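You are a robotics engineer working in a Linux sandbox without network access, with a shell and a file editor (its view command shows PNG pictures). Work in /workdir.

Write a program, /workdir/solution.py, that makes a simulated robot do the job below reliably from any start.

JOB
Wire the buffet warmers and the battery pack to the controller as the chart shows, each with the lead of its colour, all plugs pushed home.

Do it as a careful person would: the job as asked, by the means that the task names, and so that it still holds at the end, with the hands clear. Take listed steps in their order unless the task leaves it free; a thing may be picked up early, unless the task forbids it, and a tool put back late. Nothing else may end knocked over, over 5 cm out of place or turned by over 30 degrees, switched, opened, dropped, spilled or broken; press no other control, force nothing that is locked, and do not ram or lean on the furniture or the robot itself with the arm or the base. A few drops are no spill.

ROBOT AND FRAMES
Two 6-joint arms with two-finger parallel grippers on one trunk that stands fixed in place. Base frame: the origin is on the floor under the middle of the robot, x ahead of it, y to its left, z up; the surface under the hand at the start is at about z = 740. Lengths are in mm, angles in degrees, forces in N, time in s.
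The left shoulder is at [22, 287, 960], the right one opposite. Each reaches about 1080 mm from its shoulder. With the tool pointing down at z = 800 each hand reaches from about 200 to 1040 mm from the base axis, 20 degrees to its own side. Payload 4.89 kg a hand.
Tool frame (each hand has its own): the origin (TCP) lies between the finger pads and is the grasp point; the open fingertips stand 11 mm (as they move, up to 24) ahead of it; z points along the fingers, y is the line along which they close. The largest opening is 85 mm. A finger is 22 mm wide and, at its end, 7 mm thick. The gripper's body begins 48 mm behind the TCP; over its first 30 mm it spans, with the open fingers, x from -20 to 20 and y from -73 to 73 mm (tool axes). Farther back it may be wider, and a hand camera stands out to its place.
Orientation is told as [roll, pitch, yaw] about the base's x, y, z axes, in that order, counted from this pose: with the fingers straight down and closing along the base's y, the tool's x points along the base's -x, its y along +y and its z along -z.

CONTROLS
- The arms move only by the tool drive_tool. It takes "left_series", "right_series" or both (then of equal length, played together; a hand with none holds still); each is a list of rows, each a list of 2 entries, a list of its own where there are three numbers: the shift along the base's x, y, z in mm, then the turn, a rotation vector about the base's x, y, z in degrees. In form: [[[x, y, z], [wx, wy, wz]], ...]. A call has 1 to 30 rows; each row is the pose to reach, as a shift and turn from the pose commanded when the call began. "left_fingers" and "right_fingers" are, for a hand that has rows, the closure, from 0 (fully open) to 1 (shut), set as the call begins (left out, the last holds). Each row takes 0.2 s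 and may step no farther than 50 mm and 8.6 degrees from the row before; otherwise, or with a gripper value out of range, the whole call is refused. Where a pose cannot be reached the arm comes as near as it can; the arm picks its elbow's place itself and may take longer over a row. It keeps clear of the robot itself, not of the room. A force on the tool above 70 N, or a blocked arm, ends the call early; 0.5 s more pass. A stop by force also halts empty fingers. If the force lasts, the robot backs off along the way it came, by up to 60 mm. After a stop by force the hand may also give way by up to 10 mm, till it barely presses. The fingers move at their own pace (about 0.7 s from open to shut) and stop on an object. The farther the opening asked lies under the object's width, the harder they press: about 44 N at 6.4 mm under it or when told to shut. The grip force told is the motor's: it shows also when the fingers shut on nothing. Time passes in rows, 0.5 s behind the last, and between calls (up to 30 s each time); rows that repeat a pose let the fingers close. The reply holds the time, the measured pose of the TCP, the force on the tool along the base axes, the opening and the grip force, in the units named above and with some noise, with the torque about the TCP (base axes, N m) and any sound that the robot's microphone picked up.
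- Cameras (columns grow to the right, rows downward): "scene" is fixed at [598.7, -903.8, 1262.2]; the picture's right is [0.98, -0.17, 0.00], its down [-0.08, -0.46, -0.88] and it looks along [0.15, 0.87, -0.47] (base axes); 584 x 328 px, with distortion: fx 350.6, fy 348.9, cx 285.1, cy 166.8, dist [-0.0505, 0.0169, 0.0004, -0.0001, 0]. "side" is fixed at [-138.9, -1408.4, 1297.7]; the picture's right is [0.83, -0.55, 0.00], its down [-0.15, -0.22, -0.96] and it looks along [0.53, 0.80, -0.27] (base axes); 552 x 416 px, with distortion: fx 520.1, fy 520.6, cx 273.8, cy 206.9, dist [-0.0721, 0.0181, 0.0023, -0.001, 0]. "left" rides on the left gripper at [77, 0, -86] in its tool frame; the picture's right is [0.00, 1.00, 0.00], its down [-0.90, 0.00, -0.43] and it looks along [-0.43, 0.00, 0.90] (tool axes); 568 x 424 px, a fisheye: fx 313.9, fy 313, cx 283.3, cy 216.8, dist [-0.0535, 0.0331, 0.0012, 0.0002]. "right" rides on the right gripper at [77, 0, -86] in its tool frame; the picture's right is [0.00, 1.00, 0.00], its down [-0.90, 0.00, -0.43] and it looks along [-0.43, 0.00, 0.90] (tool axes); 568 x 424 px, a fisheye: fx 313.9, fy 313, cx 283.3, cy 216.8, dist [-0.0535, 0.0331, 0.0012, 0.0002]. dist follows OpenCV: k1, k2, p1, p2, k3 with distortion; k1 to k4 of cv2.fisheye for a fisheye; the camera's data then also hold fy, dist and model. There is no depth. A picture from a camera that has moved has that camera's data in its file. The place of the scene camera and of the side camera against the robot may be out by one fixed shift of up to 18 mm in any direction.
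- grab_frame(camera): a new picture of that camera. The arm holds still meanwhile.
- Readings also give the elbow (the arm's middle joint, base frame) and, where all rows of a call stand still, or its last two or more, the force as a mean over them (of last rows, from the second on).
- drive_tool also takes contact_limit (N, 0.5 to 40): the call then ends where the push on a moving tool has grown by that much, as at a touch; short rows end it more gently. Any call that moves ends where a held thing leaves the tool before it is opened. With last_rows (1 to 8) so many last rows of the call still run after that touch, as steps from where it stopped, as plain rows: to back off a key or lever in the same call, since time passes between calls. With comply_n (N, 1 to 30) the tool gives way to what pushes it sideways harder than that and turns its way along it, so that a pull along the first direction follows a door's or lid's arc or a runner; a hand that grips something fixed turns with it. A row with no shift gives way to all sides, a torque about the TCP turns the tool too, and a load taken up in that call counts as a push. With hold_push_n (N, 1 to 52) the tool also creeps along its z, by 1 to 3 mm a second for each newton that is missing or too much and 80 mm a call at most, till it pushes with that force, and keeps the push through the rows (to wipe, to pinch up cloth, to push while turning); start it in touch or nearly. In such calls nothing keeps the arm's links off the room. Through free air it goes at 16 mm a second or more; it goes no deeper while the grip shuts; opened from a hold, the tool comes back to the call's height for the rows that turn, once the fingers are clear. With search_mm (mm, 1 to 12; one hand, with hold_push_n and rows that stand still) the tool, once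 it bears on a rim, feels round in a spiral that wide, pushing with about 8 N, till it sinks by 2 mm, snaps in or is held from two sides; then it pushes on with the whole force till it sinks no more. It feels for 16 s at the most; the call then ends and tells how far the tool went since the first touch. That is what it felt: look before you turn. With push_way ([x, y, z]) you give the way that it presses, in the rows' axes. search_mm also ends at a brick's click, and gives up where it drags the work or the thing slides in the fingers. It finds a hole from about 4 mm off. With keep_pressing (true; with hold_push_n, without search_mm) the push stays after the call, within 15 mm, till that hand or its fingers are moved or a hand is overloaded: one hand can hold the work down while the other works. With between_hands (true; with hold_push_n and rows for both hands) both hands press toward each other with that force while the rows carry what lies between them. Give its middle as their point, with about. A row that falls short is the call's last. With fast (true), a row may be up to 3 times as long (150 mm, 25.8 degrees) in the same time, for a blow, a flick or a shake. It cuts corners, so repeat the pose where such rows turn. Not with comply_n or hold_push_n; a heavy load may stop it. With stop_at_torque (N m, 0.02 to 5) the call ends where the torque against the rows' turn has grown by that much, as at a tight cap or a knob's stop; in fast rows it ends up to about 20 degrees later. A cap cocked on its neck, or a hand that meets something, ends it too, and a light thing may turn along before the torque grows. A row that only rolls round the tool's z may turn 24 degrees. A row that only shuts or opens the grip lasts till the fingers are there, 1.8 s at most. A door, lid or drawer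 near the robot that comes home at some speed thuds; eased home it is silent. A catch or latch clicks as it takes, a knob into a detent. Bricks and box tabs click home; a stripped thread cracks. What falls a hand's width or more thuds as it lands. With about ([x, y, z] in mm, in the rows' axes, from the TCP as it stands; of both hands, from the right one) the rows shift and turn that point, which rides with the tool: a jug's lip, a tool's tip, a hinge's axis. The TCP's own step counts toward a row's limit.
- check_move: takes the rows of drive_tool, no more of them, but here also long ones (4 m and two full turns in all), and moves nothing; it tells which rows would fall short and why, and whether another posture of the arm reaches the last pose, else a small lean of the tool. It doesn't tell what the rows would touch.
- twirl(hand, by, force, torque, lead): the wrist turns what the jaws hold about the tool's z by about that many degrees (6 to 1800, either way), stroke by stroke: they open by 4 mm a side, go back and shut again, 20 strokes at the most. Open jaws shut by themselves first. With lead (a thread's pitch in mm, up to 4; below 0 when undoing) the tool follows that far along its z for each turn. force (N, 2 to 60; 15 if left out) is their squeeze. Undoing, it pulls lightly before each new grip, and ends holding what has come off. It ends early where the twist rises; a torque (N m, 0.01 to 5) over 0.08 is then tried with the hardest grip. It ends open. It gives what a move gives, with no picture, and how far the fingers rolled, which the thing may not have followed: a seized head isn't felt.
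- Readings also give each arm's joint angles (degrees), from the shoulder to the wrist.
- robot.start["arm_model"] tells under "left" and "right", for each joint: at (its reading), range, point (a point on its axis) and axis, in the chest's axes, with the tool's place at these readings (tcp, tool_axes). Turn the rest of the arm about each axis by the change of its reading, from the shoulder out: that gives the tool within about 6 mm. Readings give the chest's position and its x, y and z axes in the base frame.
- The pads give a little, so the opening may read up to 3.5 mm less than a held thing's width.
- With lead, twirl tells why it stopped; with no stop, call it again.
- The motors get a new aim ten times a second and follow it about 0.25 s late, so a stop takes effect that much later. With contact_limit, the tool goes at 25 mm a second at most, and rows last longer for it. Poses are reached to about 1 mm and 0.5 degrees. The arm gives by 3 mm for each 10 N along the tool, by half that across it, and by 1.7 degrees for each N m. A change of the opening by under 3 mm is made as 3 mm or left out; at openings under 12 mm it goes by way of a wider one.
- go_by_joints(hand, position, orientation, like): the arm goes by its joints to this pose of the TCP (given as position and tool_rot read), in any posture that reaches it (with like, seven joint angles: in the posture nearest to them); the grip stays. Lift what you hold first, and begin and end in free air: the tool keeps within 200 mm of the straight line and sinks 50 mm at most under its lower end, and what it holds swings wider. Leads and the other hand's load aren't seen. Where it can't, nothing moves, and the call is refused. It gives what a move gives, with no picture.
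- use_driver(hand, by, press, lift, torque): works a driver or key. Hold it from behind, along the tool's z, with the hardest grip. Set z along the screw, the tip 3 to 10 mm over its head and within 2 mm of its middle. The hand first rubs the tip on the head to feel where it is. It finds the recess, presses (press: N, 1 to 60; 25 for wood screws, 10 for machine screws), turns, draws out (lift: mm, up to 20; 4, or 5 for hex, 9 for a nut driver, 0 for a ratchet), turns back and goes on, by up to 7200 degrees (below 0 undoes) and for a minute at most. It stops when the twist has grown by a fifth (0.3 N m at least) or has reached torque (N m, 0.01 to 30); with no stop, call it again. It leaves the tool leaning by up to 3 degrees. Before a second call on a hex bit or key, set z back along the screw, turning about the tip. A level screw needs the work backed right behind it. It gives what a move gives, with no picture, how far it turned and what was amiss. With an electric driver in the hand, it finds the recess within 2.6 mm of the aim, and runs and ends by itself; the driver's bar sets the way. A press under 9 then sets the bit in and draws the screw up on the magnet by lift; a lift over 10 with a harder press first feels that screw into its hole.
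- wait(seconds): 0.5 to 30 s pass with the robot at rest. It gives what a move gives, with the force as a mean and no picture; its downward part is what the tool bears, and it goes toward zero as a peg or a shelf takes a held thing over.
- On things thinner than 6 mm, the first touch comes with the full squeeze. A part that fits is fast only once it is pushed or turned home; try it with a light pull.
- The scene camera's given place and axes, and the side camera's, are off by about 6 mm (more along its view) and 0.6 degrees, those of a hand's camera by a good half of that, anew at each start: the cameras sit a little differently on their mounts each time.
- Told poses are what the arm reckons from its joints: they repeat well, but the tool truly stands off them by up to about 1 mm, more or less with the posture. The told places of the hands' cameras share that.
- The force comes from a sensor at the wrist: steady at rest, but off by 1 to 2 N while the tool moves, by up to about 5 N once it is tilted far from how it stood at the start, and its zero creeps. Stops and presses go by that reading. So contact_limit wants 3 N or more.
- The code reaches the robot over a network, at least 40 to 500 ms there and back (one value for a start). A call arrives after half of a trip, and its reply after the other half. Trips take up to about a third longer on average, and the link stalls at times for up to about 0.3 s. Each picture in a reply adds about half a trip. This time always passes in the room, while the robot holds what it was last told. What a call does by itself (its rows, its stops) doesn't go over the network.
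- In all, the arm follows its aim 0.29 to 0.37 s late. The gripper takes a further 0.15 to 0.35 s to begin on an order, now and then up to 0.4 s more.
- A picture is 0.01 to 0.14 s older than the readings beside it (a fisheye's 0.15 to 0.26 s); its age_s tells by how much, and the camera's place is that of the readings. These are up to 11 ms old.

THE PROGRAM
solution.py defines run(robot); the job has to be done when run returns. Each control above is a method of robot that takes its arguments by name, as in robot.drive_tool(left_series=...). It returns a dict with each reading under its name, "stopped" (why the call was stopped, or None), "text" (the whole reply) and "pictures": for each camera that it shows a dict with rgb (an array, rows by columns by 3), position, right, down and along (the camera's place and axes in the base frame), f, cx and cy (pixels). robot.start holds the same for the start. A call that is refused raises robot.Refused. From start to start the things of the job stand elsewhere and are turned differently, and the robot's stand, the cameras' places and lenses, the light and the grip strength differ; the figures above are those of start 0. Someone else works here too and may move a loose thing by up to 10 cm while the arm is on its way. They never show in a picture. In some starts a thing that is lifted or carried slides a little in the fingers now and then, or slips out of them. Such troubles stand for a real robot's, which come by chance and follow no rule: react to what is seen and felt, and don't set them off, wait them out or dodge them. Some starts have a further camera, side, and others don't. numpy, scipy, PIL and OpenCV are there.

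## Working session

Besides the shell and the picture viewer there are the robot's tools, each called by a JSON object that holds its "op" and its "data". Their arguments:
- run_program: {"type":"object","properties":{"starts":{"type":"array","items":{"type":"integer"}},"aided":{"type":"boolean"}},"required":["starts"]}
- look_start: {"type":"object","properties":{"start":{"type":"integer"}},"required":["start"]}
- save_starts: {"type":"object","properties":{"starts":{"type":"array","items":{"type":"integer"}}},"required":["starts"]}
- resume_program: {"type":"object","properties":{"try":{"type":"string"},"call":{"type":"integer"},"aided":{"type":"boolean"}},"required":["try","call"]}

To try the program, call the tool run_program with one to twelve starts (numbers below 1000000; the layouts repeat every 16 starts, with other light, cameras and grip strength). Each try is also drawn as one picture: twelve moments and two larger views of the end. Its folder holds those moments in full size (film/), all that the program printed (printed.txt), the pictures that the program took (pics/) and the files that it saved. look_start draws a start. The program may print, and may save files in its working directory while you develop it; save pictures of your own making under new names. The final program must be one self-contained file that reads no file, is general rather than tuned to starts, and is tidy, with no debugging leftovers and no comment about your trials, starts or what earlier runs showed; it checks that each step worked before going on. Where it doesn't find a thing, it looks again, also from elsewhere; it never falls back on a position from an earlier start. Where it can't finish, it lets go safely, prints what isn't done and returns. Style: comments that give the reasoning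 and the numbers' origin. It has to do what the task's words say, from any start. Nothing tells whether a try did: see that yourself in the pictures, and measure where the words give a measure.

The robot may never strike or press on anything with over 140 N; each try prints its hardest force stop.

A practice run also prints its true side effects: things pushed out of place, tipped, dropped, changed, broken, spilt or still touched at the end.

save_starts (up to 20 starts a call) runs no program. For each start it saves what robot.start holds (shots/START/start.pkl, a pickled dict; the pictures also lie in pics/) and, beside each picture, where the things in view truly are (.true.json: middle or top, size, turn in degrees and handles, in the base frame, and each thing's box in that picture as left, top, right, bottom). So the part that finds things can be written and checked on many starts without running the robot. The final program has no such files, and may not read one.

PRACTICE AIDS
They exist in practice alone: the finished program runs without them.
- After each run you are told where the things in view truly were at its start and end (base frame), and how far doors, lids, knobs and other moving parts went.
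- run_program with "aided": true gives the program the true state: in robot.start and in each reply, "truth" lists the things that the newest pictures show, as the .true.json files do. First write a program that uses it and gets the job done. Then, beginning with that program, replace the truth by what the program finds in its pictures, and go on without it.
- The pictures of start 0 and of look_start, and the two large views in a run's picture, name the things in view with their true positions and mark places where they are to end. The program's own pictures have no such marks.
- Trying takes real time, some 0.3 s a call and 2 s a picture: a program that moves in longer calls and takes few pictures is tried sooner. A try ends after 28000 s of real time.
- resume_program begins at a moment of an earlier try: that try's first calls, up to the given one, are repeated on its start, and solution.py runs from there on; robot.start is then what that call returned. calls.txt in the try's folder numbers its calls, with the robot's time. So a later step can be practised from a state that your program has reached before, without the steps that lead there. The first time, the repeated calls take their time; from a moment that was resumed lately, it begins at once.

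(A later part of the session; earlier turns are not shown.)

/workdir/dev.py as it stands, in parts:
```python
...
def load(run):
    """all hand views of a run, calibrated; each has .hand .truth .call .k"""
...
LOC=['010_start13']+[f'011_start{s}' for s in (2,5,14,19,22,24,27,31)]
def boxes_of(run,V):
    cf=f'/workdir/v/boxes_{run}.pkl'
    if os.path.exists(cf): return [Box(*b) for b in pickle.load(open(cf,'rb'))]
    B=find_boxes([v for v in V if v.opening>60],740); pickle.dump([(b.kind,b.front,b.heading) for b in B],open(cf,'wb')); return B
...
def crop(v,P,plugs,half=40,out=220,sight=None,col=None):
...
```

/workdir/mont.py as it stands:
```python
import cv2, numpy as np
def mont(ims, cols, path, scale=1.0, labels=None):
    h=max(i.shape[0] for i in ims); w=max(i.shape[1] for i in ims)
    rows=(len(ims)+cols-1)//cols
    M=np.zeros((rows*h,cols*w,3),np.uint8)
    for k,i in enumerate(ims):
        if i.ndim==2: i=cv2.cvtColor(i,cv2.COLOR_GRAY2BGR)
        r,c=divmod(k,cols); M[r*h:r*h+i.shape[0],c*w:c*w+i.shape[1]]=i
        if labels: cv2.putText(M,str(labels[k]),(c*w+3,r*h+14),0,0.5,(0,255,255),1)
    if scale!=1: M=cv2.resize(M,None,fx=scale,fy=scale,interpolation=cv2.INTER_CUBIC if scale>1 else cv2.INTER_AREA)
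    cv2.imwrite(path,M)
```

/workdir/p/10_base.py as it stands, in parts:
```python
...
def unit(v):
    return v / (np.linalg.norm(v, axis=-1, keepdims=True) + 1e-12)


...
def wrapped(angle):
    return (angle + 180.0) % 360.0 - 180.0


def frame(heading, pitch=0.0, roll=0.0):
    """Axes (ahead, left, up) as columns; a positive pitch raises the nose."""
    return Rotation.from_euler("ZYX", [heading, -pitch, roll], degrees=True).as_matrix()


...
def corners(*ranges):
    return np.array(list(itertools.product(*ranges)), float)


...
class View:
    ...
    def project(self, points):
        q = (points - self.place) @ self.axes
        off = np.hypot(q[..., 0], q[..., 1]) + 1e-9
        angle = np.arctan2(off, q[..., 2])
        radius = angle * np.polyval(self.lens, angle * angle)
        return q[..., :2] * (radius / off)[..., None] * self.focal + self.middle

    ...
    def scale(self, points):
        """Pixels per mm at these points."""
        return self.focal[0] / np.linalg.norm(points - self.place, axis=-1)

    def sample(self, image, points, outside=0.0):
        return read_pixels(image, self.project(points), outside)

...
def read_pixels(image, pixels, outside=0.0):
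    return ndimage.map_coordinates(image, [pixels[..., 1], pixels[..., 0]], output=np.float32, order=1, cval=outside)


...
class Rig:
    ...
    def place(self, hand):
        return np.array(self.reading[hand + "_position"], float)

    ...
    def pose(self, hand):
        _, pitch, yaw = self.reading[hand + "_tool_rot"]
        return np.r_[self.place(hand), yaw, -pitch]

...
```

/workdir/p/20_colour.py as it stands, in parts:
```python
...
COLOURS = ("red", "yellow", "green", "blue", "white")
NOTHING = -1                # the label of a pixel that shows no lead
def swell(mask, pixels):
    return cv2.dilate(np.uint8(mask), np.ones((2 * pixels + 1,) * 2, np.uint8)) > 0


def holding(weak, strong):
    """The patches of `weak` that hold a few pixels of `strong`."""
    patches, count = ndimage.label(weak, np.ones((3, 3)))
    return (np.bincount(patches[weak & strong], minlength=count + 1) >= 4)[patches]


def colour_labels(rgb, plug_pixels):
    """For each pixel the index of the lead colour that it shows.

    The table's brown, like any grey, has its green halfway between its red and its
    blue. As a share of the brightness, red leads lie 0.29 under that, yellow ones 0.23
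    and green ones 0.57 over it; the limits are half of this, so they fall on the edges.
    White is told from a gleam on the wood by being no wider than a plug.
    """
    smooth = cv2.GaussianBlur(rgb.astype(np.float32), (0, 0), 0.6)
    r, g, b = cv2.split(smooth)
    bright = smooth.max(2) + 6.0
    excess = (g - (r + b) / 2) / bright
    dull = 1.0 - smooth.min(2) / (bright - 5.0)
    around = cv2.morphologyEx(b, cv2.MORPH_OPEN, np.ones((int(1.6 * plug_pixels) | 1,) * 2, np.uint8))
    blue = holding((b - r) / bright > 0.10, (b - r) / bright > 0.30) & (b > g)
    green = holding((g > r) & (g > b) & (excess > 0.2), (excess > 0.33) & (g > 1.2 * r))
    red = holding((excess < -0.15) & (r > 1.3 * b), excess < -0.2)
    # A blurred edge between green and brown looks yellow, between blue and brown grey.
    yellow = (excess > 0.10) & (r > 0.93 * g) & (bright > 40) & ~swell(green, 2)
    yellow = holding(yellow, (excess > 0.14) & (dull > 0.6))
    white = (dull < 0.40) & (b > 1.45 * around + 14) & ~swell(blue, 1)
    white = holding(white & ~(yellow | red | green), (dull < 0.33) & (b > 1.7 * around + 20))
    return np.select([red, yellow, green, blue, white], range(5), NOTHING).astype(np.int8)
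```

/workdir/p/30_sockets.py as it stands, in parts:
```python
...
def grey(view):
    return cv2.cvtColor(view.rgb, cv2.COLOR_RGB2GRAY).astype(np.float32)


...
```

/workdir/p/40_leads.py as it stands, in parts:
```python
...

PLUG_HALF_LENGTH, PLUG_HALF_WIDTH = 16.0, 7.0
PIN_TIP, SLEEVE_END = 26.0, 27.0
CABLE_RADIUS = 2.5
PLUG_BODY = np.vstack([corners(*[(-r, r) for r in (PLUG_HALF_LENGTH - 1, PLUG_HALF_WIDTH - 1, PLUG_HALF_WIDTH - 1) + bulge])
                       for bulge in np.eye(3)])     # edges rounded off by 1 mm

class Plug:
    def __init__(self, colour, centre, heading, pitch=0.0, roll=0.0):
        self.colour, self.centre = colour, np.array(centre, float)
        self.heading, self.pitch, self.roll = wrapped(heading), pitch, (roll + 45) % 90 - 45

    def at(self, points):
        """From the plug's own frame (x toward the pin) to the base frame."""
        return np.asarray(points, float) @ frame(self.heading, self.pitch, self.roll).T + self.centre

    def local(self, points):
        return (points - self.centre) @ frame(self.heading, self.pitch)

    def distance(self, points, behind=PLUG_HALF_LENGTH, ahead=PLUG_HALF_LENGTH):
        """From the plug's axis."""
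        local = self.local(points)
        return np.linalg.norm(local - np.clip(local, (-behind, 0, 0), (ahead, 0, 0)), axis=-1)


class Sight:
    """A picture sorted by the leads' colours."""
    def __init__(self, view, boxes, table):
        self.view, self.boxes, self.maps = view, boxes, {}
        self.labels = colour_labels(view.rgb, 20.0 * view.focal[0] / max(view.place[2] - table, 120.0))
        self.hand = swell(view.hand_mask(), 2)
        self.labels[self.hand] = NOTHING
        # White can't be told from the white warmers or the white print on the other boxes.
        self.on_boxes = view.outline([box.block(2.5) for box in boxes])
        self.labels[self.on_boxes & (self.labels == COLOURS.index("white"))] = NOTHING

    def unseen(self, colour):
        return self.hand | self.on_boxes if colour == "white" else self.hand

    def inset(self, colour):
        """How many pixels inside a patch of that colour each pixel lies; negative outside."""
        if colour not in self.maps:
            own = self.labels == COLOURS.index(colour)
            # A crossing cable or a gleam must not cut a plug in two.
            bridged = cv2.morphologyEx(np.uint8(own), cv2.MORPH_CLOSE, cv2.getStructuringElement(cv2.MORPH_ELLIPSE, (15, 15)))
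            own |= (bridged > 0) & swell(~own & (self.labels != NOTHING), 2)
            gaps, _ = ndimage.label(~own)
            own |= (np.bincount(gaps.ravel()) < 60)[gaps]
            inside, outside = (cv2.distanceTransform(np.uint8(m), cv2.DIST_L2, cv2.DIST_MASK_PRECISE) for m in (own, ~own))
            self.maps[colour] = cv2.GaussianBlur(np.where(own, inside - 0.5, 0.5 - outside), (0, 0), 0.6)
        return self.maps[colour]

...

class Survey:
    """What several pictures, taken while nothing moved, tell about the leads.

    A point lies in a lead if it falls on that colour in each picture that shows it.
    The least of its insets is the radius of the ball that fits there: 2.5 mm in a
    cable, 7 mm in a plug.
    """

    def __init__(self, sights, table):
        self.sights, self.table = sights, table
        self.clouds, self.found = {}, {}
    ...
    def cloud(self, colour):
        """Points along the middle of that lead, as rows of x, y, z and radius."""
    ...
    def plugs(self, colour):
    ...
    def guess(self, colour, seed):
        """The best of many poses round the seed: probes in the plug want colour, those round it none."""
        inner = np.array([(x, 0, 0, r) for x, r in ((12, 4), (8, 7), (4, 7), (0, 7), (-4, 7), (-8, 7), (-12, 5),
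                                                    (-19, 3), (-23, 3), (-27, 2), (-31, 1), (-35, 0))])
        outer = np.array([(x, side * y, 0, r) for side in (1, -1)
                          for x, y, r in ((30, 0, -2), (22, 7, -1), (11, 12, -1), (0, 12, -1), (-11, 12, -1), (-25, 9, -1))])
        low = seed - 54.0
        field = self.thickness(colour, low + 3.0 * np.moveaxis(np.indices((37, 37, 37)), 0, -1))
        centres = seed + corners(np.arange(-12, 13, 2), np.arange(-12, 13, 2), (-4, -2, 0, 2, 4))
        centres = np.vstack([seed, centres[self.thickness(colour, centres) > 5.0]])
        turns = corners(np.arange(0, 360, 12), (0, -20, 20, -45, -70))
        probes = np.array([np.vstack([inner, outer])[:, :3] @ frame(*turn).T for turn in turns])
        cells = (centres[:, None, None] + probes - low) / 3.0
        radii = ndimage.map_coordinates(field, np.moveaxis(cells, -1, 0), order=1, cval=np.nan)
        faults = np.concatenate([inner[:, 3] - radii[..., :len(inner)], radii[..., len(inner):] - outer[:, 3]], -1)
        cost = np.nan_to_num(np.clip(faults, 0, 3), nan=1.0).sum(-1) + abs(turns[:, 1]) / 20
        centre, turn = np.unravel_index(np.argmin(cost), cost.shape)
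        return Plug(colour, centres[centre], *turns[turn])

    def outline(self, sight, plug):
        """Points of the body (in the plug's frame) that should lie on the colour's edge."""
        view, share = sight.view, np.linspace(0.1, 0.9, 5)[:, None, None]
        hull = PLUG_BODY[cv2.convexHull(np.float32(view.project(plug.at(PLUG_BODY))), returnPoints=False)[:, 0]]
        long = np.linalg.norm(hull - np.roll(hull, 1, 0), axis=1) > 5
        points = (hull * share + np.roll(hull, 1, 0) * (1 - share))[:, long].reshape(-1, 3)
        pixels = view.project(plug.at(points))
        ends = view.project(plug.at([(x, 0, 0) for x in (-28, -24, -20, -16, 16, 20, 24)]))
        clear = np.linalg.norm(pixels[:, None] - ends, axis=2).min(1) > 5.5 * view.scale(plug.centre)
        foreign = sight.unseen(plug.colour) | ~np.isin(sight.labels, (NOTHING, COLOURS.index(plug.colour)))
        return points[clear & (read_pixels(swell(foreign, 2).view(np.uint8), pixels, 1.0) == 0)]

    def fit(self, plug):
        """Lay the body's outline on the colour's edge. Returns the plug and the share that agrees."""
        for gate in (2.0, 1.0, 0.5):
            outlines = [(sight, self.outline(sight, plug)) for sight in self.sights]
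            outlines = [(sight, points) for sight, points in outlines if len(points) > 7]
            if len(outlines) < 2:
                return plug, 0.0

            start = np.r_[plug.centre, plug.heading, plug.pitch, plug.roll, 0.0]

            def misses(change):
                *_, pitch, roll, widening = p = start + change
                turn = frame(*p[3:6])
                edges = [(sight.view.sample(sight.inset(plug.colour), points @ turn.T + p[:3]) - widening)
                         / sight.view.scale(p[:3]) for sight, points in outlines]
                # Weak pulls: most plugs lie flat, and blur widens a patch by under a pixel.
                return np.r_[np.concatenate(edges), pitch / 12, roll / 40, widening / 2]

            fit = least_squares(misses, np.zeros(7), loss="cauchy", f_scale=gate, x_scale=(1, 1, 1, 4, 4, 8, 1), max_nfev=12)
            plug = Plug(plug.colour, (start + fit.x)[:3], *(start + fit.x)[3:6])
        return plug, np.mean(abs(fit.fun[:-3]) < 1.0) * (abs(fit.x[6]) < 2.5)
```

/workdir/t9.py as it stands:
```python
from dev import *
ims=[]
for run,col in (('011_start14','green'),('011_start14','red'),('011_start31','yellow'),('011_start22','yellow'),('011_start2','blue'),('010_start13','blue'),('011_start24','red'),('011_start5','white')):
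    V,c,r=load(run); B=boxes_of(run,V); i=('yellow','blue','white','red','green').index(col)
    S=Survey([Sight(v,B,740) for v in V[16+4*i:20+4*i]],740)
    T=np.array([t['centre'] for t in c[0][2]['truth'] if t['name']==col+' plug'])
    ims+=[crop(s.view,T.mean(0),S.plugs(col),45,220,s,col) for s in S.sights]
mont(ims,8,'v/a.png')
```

View /workdir/v/a.png

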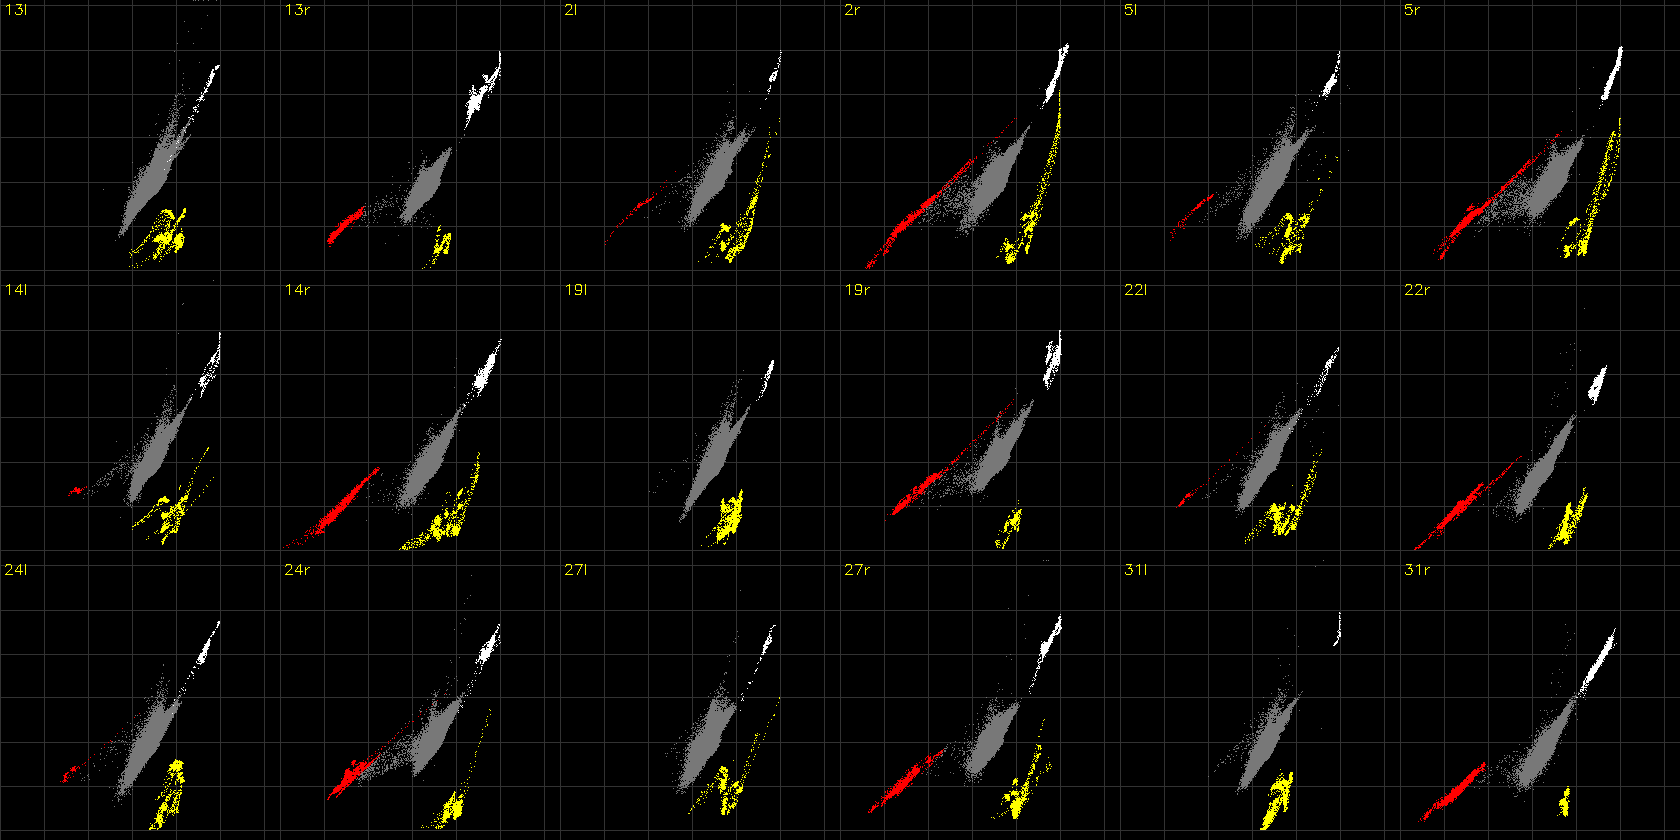

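```bash
cd /workdir && python - <<'E'
s=open('p/20_colour.py').read()
a=s.index('def colour_labels')
s=s[:a]+'''def colour_labels(rgb, plug_pixels):
    """For each pixel the index of the lead colour that it shows.

    In the table's browns, as in any grey, green is 0.37 of red plus 0.63 of blue, but
    for the camera's cast. As a share of the brightness, red leads lie 0.25 under that,
    yellow ones 0.25 and green ones 0.5 over it; half of this falls on their edges.
    White is told from a gleam on the wood by being no wider than a plug.
    """
    smooth = cv2.GaussianBlur(rgb.astype(np.float32), (0, 0), 0.6)
    r, g, b = cv2.split(smooth)
    bright = smooth.max(2) + 6.0
    vivid = 1.0 - smooth.min(2) / (bright - 5.0)
    excess = (g - 0.37 * r - 0.63 * b) / bright
    excess -= np.median(excess[r >= np.median(r)])
    around = cv2.morphologyEx(b, cv2.MORPH_OPEN, np.ones((int(1.6 * plug_pixels) | 1,) * 2, np.uint8))
    blue = holding((b - r) / bright > 0.10, (b - r) / bright > 0.30) & (b > g)
    green = holding((g > r) & (g > b) & (excess > 0.17), (excess > 0.28) & (g > 1.2 * r))
    red = holding((excess < -0.13) & (r > 1.3 * b) & (bright > 35), (excess < -0.19) & (bright > 55))
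    # A blurred edge between green and brown looks yellow, between blue and brown grey.
    yellow = (excess > 0.10) & (r > 0.93 * g) & (bright > 40) & ~swell(green, 2)
    yellow = holding(yellow, (excess > 0.15) & (vivid > 0.6))
    white = (vivid < 0.40) & (b > 1.45 * around + 14) & ~swell(blue, 1)
    white = holding(white & ~(yellow | red | green), (vivid < 0.33) & (b > 1.7 * around + 20))
    return np.select([red, yellow, green, blue, white], range(5), NOTHING).astype(np.int8)
'''
open('p/20_colour.py','w').write(s)
s=open('p/40_leads.py').read()
a=s.index('PLUG_BODY ='); b=s.index('class Plug')
s=s[:a]+'''EDGE_RADIUS = 3.0
PLUG_CORE = corners((-1, 1), (-1, 1), (-1, 1)) * (np.array([PLUG_HALF_LENGTH, PLUG_HALF_WIDTH, PLUG_HALF_WIDTH]) - EDGE_RADIUS)


'''+s[b:]
a=s.index('    def outline(self, sight, plug)')
s=s[:a]+'''    def fit(self, plug):
        """Lay the body's outline on the colour's edge. Returns the plug and the share that agrees."""
        widening = 0.0
        for gate in (2.0, 1.0, 0.5, 0.5):
            outlines = [(sight, sight.outline(plug)) for sight in self.sights]
            outlines = [(sight, points) for sight, points in outlines if len(points) > 10]
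            if len(outlines) < 2:
                return plug, 0.0
            start = np.r_[plug.centre, plug.heading, plug.pitch, plug.roll, widening]

            def misses(change):
                p = start + change
                turn = frame(*p[3:6])
                edges = [(sight.view.sample(sight.inset(plug.colour), points @ turn.T + p[:3]) - p[6])
                         / sight.view.scale(p[:3]) for sight, points in outlines]
                # Weak pulls: most plugs lie flat, and blur widens a patch by under a pixel.
                return np.r_[np.concatenate(edges), p[4:] / (12, 40, 2)]

            fit = least_squares(misses, np.zeros(7), loss="cauchy", f_scale=gate, x_scale=(1, 1, 1, 4, 4, 8, 1), max_nfev=8)
            *pose, widening = start + fit.x
            plug = Plug(plug.colour, pose[:3], *pose[3:])
        self.last = fit.fun[:-3], widening  # note
        return plug, np.mean(abs(fit.fun[:-3]) < 1.0) * (abs(widening) < 2.5)
'''
s=s.replace('''

class Survey:''','''
    def outline(self, plug):
        """Points of the body (in the plug's frame) that should lie on the colour's edge."""
        view, eye = self.view, (self.view.place - plug.centre) @ frame(plug.heading, plug.pitch, plug.roll)
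        core = PLUG_CORE[cv2.convexHull(np.float32(view.project(plug.at(PLUG_CORE))), returnPoints=False)[:, 0]]
        sides = np.roll(core, -1, 0) - core
        outward = unit(np.cross(sides, eye - core))
        outward *= np.sign((outward * core).sum(1))[:, None]
        points = [core + EDGE_RADIUS * unit(outward * share + np.roll(outward, 1, 0) * (1 - share)) for share in (0, 0.5, 1)]
        points += [core + EDGE_RADIUS * outward + share * sides for share in (0.2, 0.4, 0.6, 0.8)]
        points = np.vstack(points)
        pixels = view.project(plug.at(points))
        stations = np.array([(-28, 4.5), (-24, 5), (-20, 5.5), (-17, 5.5), (17, 4), (20, 4), (24, 4)])     # sleeve and pin
        apart = np.linalg.norm(pixels[:, None] - view.project(plug.at(stations[:, :1] * (1, 0, 0))), axis=2)
        clear = np.all(apart > stations[:, 1] * view.scale(plug.centre), 1)
        foreign = swell(self.unseen(plug.colour) | self.others(plug.colour), 2)
        return points[clear & (read_pixels(foreign.view(np.uint8), pixels, 1.0) == 0)]


class Survey:''')
s=s.replace('''    def inset(self, colour):''','''    def others(self, colour):
        """The other leads. Small patches are left out: they are pins and gleams."""
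        if ("others", colour) not in self.maps:
            patches, _ = ndimage.label(~np.isin(self.labels, (NOTHING, COLOURS.index(colour))), np.ones((3, 3)))
            self.maps["others", colour] = (patches > 0) & (np.bincount(patches.ravel()) > 0.25 * self.plug_pixels ** 2)[patches]
        return self.maps["others", colour]

    def inset(self, colour):''')
s=s.replace('''        self.labels = colour_labels(view.rgb, 20.0 * view.focal[0] / max(view.place[2] - table, 120.0))
''','''        self.plug_pixels = 20.0 * view.focal[0] / max(view.place[2] - table, 120.0)
        self.labels = colour_labels(view.rgb, self.plug_pixels)
''')
s=s.replace('swell(~own & (self.labels != NOTHING), 2)','swell(self.others(colour), 2)')
open('p/40_leads.py','w').write(s)
s=open('dev.py').read()
s+='''
def _body():
    g=unit(np.random.RandomState(0).randn(150,3)); return (PLUG_CORE[:,None]+EDGE_RADIUS*g).reshape(-1,3)
PLUG_BODY=_body()
'''
open('dev.py','w').write(s)
E
cat > t12.py <<'E'
import dev
from dev import *
SS=[]
for run in LOC:
    V,c,r=load(run); B=boxes_of(run,V)
    for i,col in enumerate(('yellow','blue','white','red','green')):
        S=Survey([Sight(v,B,740) for v in V[16+4*i:20+4*i]],740)
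        T=np.array([t['centre'] for t in c[0][2]['truth'] if t['name']==col+' plug'])
        ps=S.plugs(col)
        if len(ps)!=2: print(run,col,len(ps))
        for p in ps: SS.append((run,S,p,T[np.argmin(np.linalg.norm(T-p.centre,axis=1))]))
for L,W,R in ((16,7,3),(16,7,2),(16,7,4),(15,7,2),(15,7,3),(15.5,7,2.5),(16,6.5,3)):
    dev.EDGE_RADIUS=R; dev.PLUG_CORE=corners((-1,1),(-1,1),(-1,1))*(np.array([L,W,W])-R)
    E=[];Q=[];Wd=[]
    for run,S,p,t in SS:
        q,a=S.fit(p); E.append(np.r_[(q.centre-t)@frame(q.heading),q.pitch,q.roll]); Q.append(np.mean(np.minimum(abs(S.last[0]),1.5))); Wd.append(S.last[1])
        if (L,R)==(16,3) and W==7 and (abs(E[-1][:3]).max()>2.5 or abs(q.pitch)>8): print(run,p.colour,E[-1],a)
    E=np.array(E); print(L,W,R,'res %.3f wid %.2f'%(np.mean(Q),np.mean(Wd)),E.mean(0),E.std(0))
E
python t12.py
```

```text
011_start14 yellow 1
011_start22 blue 1
010_start13 red [-0.8 -0.5 -0.9 -8.6 -2.2] 0.9369369369369369
011_start2 yellow [-4.   0.6  1.7  3.1 -7.9] 0.6794871794871795
011_start2 yellow [ -0.9   1.2   1.7 -12.   -0.5] 0.7027027027027027
011_start5 yellow [  1.2  -1.3  -2.  -14.8  -2.5] 0.7017543859649122
011_start5 red [ 5.2 -0.2 -4.9 -8.  -5.8] 0.75
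011_start22 yellow [  1.4   0.3  -0.7 -14.   -5.4] 0.8771929824561403
011_start27 yellow [  2.4  -1.5  -2.2 -14.6  -0.7] 0.6842105263157895
16 7 3 res 0.442 wid -0.23 [ 0.1 -0.1  0.2 -2.1 -0.9] [1.2 0.6 1.  3.7 5.2]
16 7 2 res 0.503 wid -0.73 [ 0.1 -0.1  0.1 -3.  -0.6] [1.1 0.6 0.9 3.7 5.2]
16 7 4 res 0.394 wid 0.19 [ 0.1 -0.1  0.4 -1.9 -0.5] [1.1 0.6 1.  3.9 5. ]
15 7 2 res 0.411 wid -0.28 [ 0.2 -0.1  0.2 -1.6 -1.1] [1.1 0.6 0.9 3.5 4.9]
15 7 3 res 0.361 wid 0.16 [ 0.2 -0.1  0.2 -1.3 -1.2] [1.2 0.6 0.8 2.8 4.7]
15.5 7 2.5 res 0.410 wid -0.26 [ 0.1 -0.1  0.2 -2.1 -1.1] [1.1 0.6 1.  3.4 5.3]
16 6.5 3 res 0.463 wid 0.41 [-0.  -0.1  0.4 -2.  -0.9] [1.1 0.6 0.9 3.8 5.7]
```

```bash
cd /workdir && sed -i 's/^PLUG_HALF_LENGTH, PLUG_HALF_WIDTH = 16.0, 7.0/PLUG_HALF_LENGTH, PLUG_HALF_WIDTH = 15.0, 7.0/' p/40_leads.py && sed -i 's/^for L,W,R in .*/for L,W,R in ((15,7,3),(14.5,7,3),(14,7,3),(15,7,3.5),(14.5,7,2.5),(14,7,2)):/; s/(L,R)==(16,3)/(L,R)==(15,3)/' t12.py && python t12.py && sed -i "s/^for run,col in .*/for run,col in (('011_start14','yellow'),('011_start22','blue'),('011_start2','yellow'),('011_start5','yellow'),('011_start5','red'),('011_start22','yellow'),('011_start27','yellow'),('011_start31','yellow')):/" t9.py && python t9.py
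```

```text
011_start2 yellow [-4.9  0.5  1.   1.5 -3.6] 0.6708860759493671
011_start2 red [  0.9   0.2  -1.  -12.5   3.2] 0.8623853211009175
011_start5 yellow [  1.9  -1.   -4.  -22.5  -9.4] 0.719626168224299
011_start5 white [  2.6   0.3  -0.5 -13.7  -0.8] 0.7543859649122807
011_start5 red [  5.6  -0.3  -7.8 -20.1  -5.9] 0.6470588235294118
011_start14 yellow [ -5.7  -2.1   3.4   0.  -13.3] 0.631578947368421
011_start22 yellow [  2.2   0.3  -1.  -15.7  -1.5] 0.9017857142857143
011_start22 blue [  2.8   0.1   1.5 -15.3  15.1] 0.7142857142857143
011_start27 yellow [ 2.7 -2.  -1.4 -9.7 -5.8] 0.7543859649122807
15 7 3 res 0.373 wid 0.15 [ 0.2 -0.2  0.2 -2.1 -1.1] [1.4 0.7 1.3 4.7 5.1]
14.5 7 3 res 0.382 wid 0.31 [ 0.3 -0.1  0.2 -1.9 -1.1] [1.6 0.6 1.2 4.8 4.9]
14 7 3 res 0.413 wid 0.45 [ 0.5 -0.1  0.2 -1.2 -1.2] [1.6 0.7 1.1 3.9 5.2]
15 7 3.5 res 0.359 wid 0.34 [ 0.2 -0.2  0.3 -1.5 -0.9] [1.4 0.6 1.1 4.2 5.3]
14.5 7 2.5 res 0.388 wid 0.13 [ 0.3 -0.1  0.2 -1.9 -1.2] [1.5 0.6 1.2 4.5 5.3]
14 7 2 res 0.429 wid 0.11 [ 0.4 -0.1  0.1 -1.6 -1. ] [1.6 0.6 1.  4.6 4.9]
```

View /workdir/v/a.png

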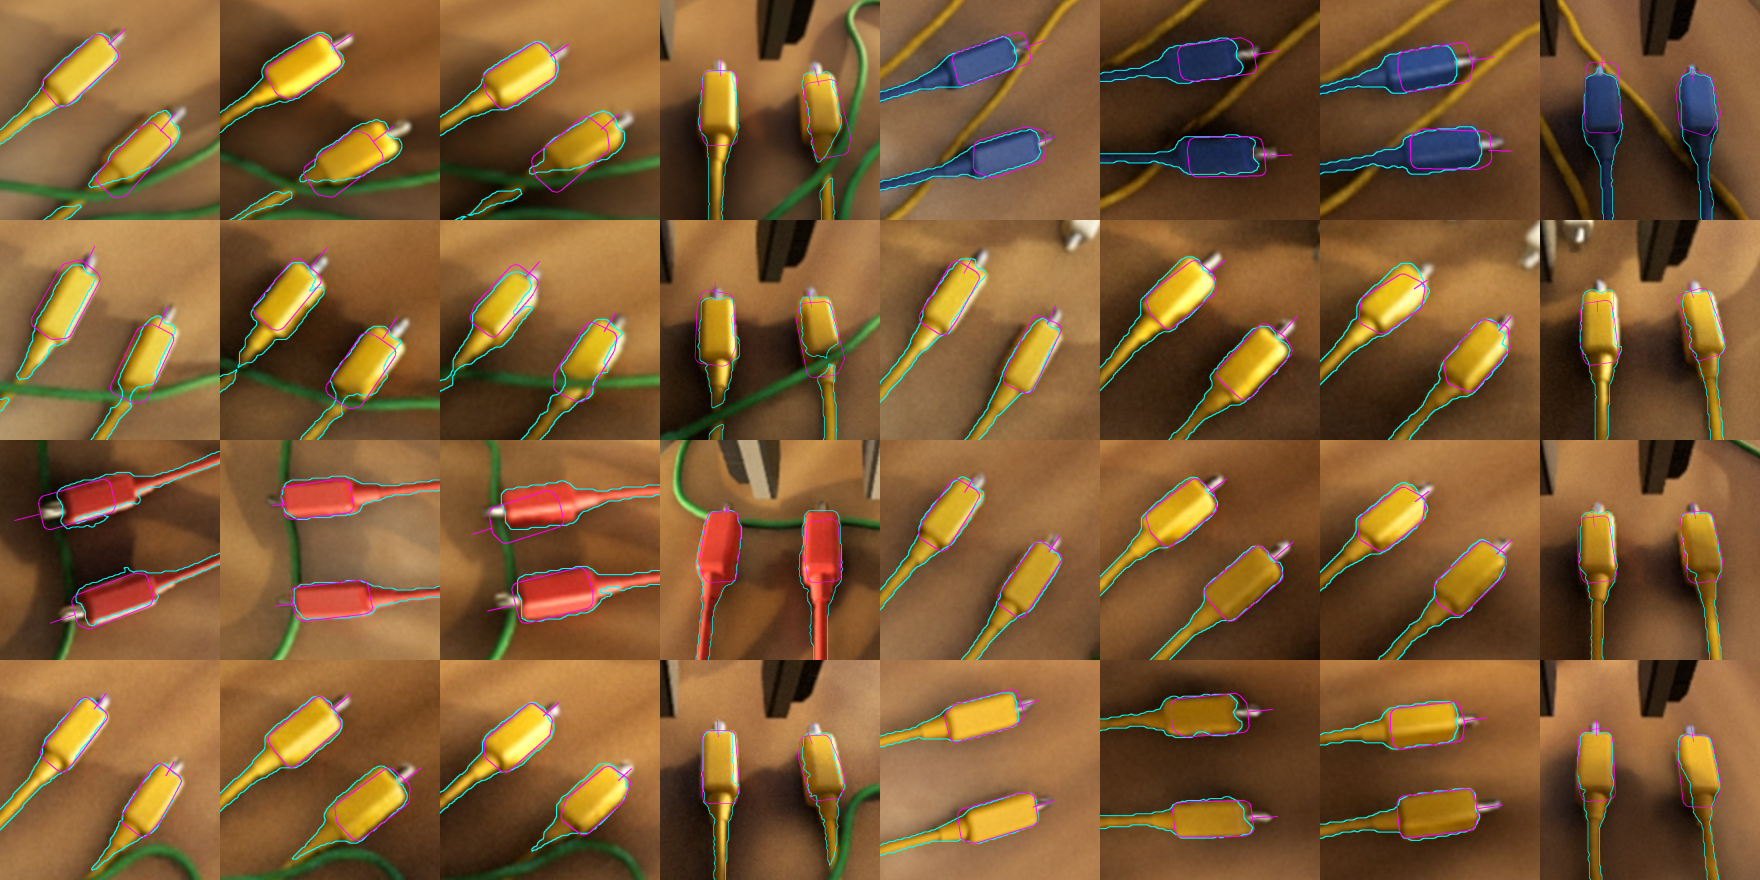

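```bash
cd /workdir && python - <<'E'
s=open('p/40_leads.py').read()
a=s.index('    def outline(self, plug)'); b=s.index('class Survey')
s=s[:a]+'''    def outline(self, plug):
        """Points of the body and the sleeve (in the plug's frame) that should lie on the colour's edge."""
        view, eye = self.view, (self.view.place - plug.centre) @ frame(plug.heading, plug.pitch, plug.roll)
        core = PLUG_CORE[cv2.convexHull(np.float32(view.project(plug.at(PLUG_CORE))), returnPoints=False)[:, 0]]
        sides = np.roll(core, -1, 0) - core
        outward = unit(np.cross(sides, eye - core))
        outward *= np.sign((outward * core).sum(1))[:, None]
        body = [core + EDGE_RADIUS * unit(outward * share + np.roll(outward, 1, 0) * (1 - share)) for share in (0, 0.5, 1)]
        body = np.vstack(body + [core + EDGE_RADIUS * outward + share * sides for share in (0.2, 0.4, 0.6, 0.8)])
        pixels = view.project(plug.at(body))
        ends = np.vstack([SLEEVE, PIN])
        apart = np.linalg.norm(pixels[:, None] - view.project(plug.at(ends[:, :1] * (1, 0, 0))), axis=2)
        body = body[np.all(apart > (ends[:, 1] + 1.2) * view.scale(plug.centre), 1)]
        sleeve = np.vstack([SLEEVE[1:, :1] * (1, 0, 0) + side * SLEEVE[1:, 1:] * unit(np.cross(eye, (1, 0, 0))) for side in (1, -1)])
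        hull = cv2.convexHull(np.float32(pixels))
        sleeve = sleeve[[cv2.pointPolygonTest(hull, tuple(p), True) < -2 for p in view.project(plug.at(sleeve))]]
        points = np.vstack([body, sleeve])
        return points[view.sample(swell(self.unseen(plug.colour), 1).view(np.uint8), plug.at(points), 1.0) == 0]

    def misses(self, plug, outline, widening):
        """By how many mm the colour reaches beyond the outline."""
        return (self.view.sample(self.inset(plug.colour), plug.at(outline)) - widening) / self.view.scale(plug.centre)


def tempered(misses, gate):
    """Misses far beyond the gate count for little more than those at it (Cauchy's loss)."""
    return np.sign(misses) * gate * np.sqrt(np.log1p((misses / gate) ** 2))


'''+s[b:]
a=s.index('    def fit(self, plug)')
s=s[:a]+'''    def fit(self, plug):
        """Lay the plug's outline on the colour's edge. Returns the plug and the share that agrees."""
        state = np.r_[plug.centre, plug.heading, plug.pitch, plug.roll, 0.0]
        for gate in (4.0, 2.0, 1.0, 0.7):
            outlines = [(sight, sight.outline(plug)) for sight in self.sights]
            outlines = [(sight, points) for sight, points in outlines if len(points) > 10]
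            if len(outlines) < 2:
                return plug, 0.0

            def faults(change):
                *centre, heading, pitch, roll, widening = state + change
                trial = Plug(plug.colour, centre, heading, pitch, roll)
                misses = np.concatenate([sight.misses(trial, points, widening) for sight, points in outlines])
                # Plugs never lie in the table and mostly flat on it; blur widens them by under a pixel.
                gap = trial.at(PLUG_CORE)[:, 2].min() - EDGE_RADIUS - self.table
                return np.r_[tempered(misses, gate), 3 * min(gap + 1, 0), tempered(gap, 1.0) / 2, pitch / 6, roll / 20, widening]

            fit = least_squares(faults, np.zeros(7), x_scale=(1, 1, 1, 4, 4, 8, 1), max_nfev=8)
            state = state + fit.x
            plug = Plug(plug.colour, state[:3], *state[3:6])
        self.last = fit.fun[:-5], state[6]  # note
        return plug, np.mean(abs(fit.fun[:-5]) < tempered(1.0, gate)) * (abs(state[6]) < 2.5)
'''
s=s.replace("wrapped(heading), pitch, (roll + 45) % 90 - 45","wrapped(heading), pitch, roll")
s=s.replace('''EDGE_RADIUS = 3.0
''','''EDGE_RADIUS = 3.0
SLEEVE = np.array([(-16.0, 4.6), (-19.0, 4.1), (-22.0, 3.6), (-25.0, 3.0)])      # rows of x and radius
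PIN = np.array([(17.0, 2.75), (20.0, 2.75), (24.0, 2.75)])
''')
s=s.replace('''            gaps, _ = ndimage''','''            own |= swell(own, 3) & self.gleam & (colour != "white")
            gaps, _ = ndimage''')
s=s.replace('''        self.hand = swell(''','''        self.gleam = (view.rgb[..., 0] > 240) & (view.rgb[..., 2] > 130)
        self.hand = swell(''')
s=s.replace('''        cost = np.nan_to_num(np.clip(faults, 0, 3), nan=1.0).sum(-1) + abs(turns[:, 1]) / 20
''','''        sunk = self.table + PLUG_HALF_WIDTH + 12 * abs(np.sin(np.radians(turns[:, 1]))) - centres[:, 2:]
        cost = np.nan_to_num(np.clip(faults, 0, 3), nan=1.0).sum(-1) + abs(turns[:, 1]) / 20 + np.clip(sunk - 1, 0, None)
''')
open('p/40_leads.py','w').write(s)
E
sed -i 's/^for L,W,R in .*/for L,W,R in ((15,7,3),(14.5,7,3),(15,7,3.5)):/' t12.py && python t12.py && python t9.py
```

```text
010_start13 yellow 1
010_start13 blue 1
011_start5 yellow 1
011_start5 red 1
011_start19 white 1
011_start22 blue 1
011_start22 white 1
011_start14 yellow [ 2.1 -0.7  3.2 -0.3 -8.4] 0.6764705882352942
15 7 3 res 0.305 wid 0.14 [ 0.3 -0.1  0.2 -0.1 -0.3] [1.  0.6 0.7 1.  3.2]
14.5 7 3 res 0.304 wid 0.28 [ 0.4 -0.1  0.2  0.  -0.4] [1.  0.6 0.7 1.  3.2]
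15 7 3.5 res 0.298 wid 0.30 [ 0.4 -0.1  0.3  0.  -0.4] [1.  0.6 0.7 1.1 3.6]
```

View /workdir/v/a.png

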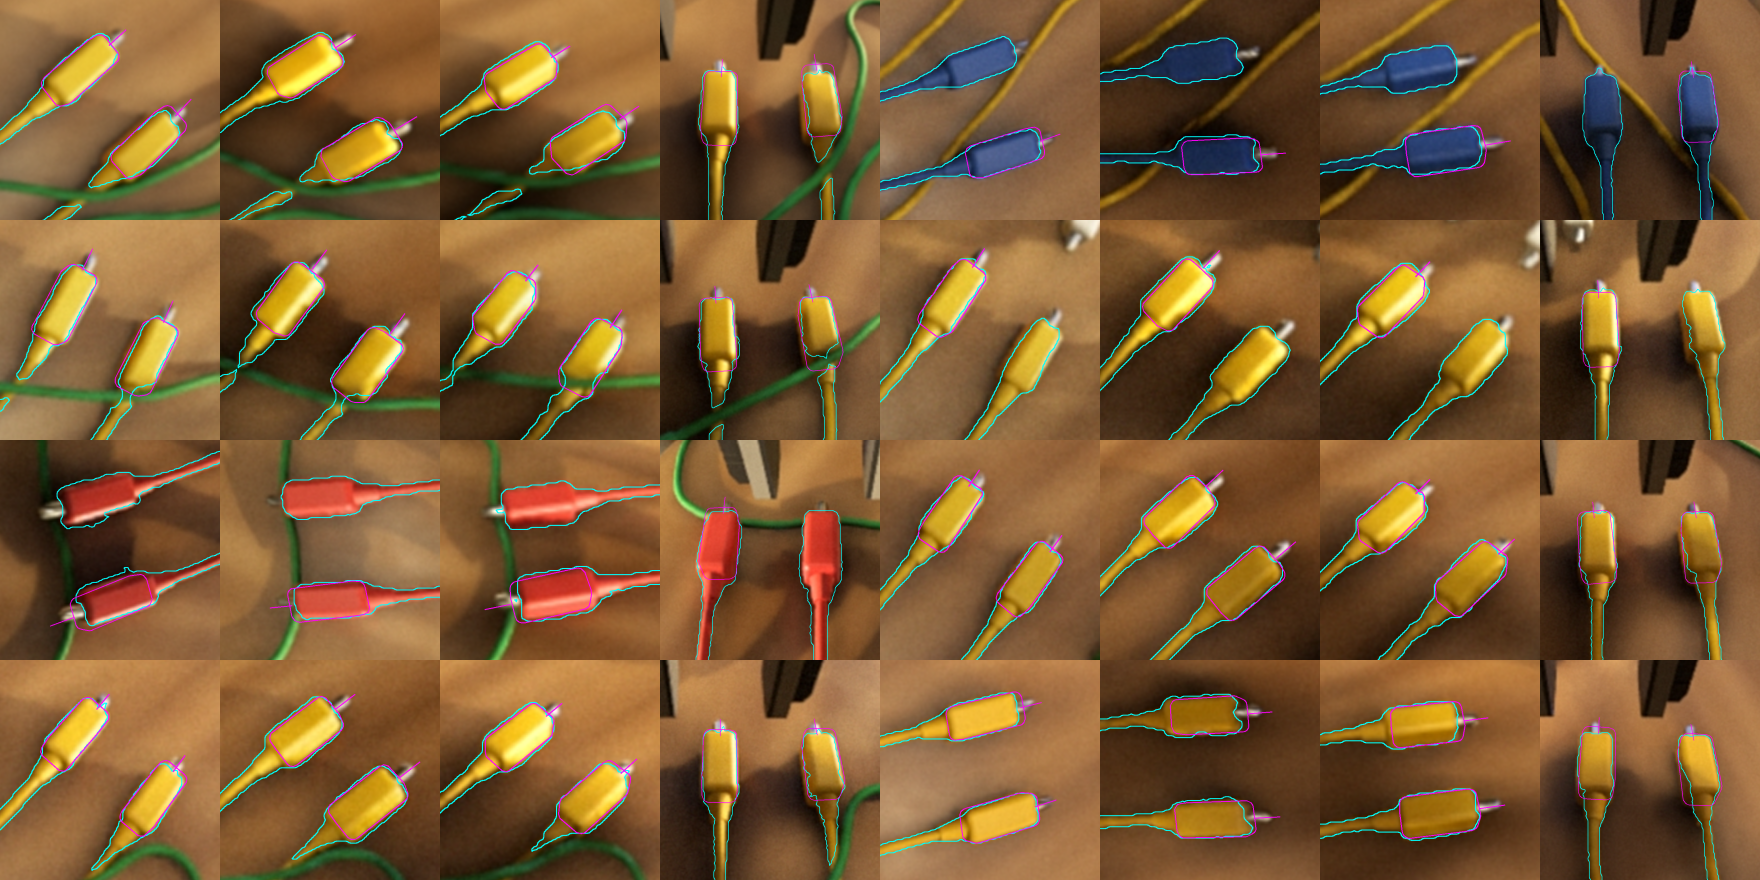

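```bash
cd /workdir && cat > t13.py <<'E'
from dev import *
ims=[]
for run,col in (('010_start13','yellow'),('010_start13','blue'),('011_start5','yellow'),('011_start5','red'),('011_start19','white'),('011_start22','blue'),('011_start22','white')):
    V,c,r=load(run); B=boxes_of(run,V); i=('yellow','blue','white','red','green').index(col)
    S=Survey([Sight(v,B,740) for v in V[16+4*i:20+4*i]],740)
    T=np.array([t['centre'] for t in c[0][2]['truth'] if t['name']==col+' plug'])
    cl=S.cloud(col)
    for t in T:
        if any(np.linalg.norm(p.centre-t)<8 for p in S.plugs(col)): continue
        sd=cl[np.linalg.norm(cl[:,:3]-t,axis=1)<18][0]
        g=S.guess(col,sd[:3]); p,a=S.fit(g)
        print(run,col,sd-np.r_[t,0],g.centre-t,g.heading,g.pitch,'->',p.centre-t,np.array([p.heading,p.pitch,p.roll,a,S.last[1]]))
        ims+=[crop(s.view,t,[p],32,200,s,col) for s in S.sights]
mont(ims,8,'v/a.png')
E
python t13.py
```

```text
010_start13 yellow [ 2.9 -7.3  3.5  6.3] [ 2.9 -5.3  1.5] -60.0 0.0 -> [ 0.9 -3.1  1.2] [-61.1  -1.2  -2.8   0.5   0.1]
010_start13 blue [-1.2  4.5 -0.5  6.6] [ 0.8 -7.5  1.5] -84.0 0.0 -> [-0.1 -3.8  2. ] [-84.    1.1   1.1   0.6  -0.8]
011_start5 yellow [-4.1  4.1 -2.5  6.2] [ 1.9 -7.9  1.5] -72.0 0.0 -> [ 0.6 -4.4  2.7] [-72.6  -1.2 -11.1   0.5  -0.8]
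011_start5 red [-1.7  3.4 -2.5  7.4] [-3.7  7.4 -0.5] 120.0 0.0 -> [-2.4  4.4 -0.2] [118.7   0.2  -3.2   0.5   0.9]
011_start19 white [-0.1 -2.2  1.5  7.2] [1.9 7.8 1.5] 72.0 0.0 -> [1.1 3.3 1.4] [71.  -1.2 -3.   0.5  0.2]
011_start22 blue [-0.3 -0.3 -2.5  6.4] [-4.3 -8.3  1.5] -108.0 0.0 -> [-3.  -6.5  2. ] [-108.3    1.5    0.3    0.5    0.1]
011_start22 white [1.5 3.2 1.5 6.7] [3.5 5.2 1.5] 60.0 0.0 -> [1.9 3.5 0.7] [61.5  2.3  2.   0.4 -0.2]
```

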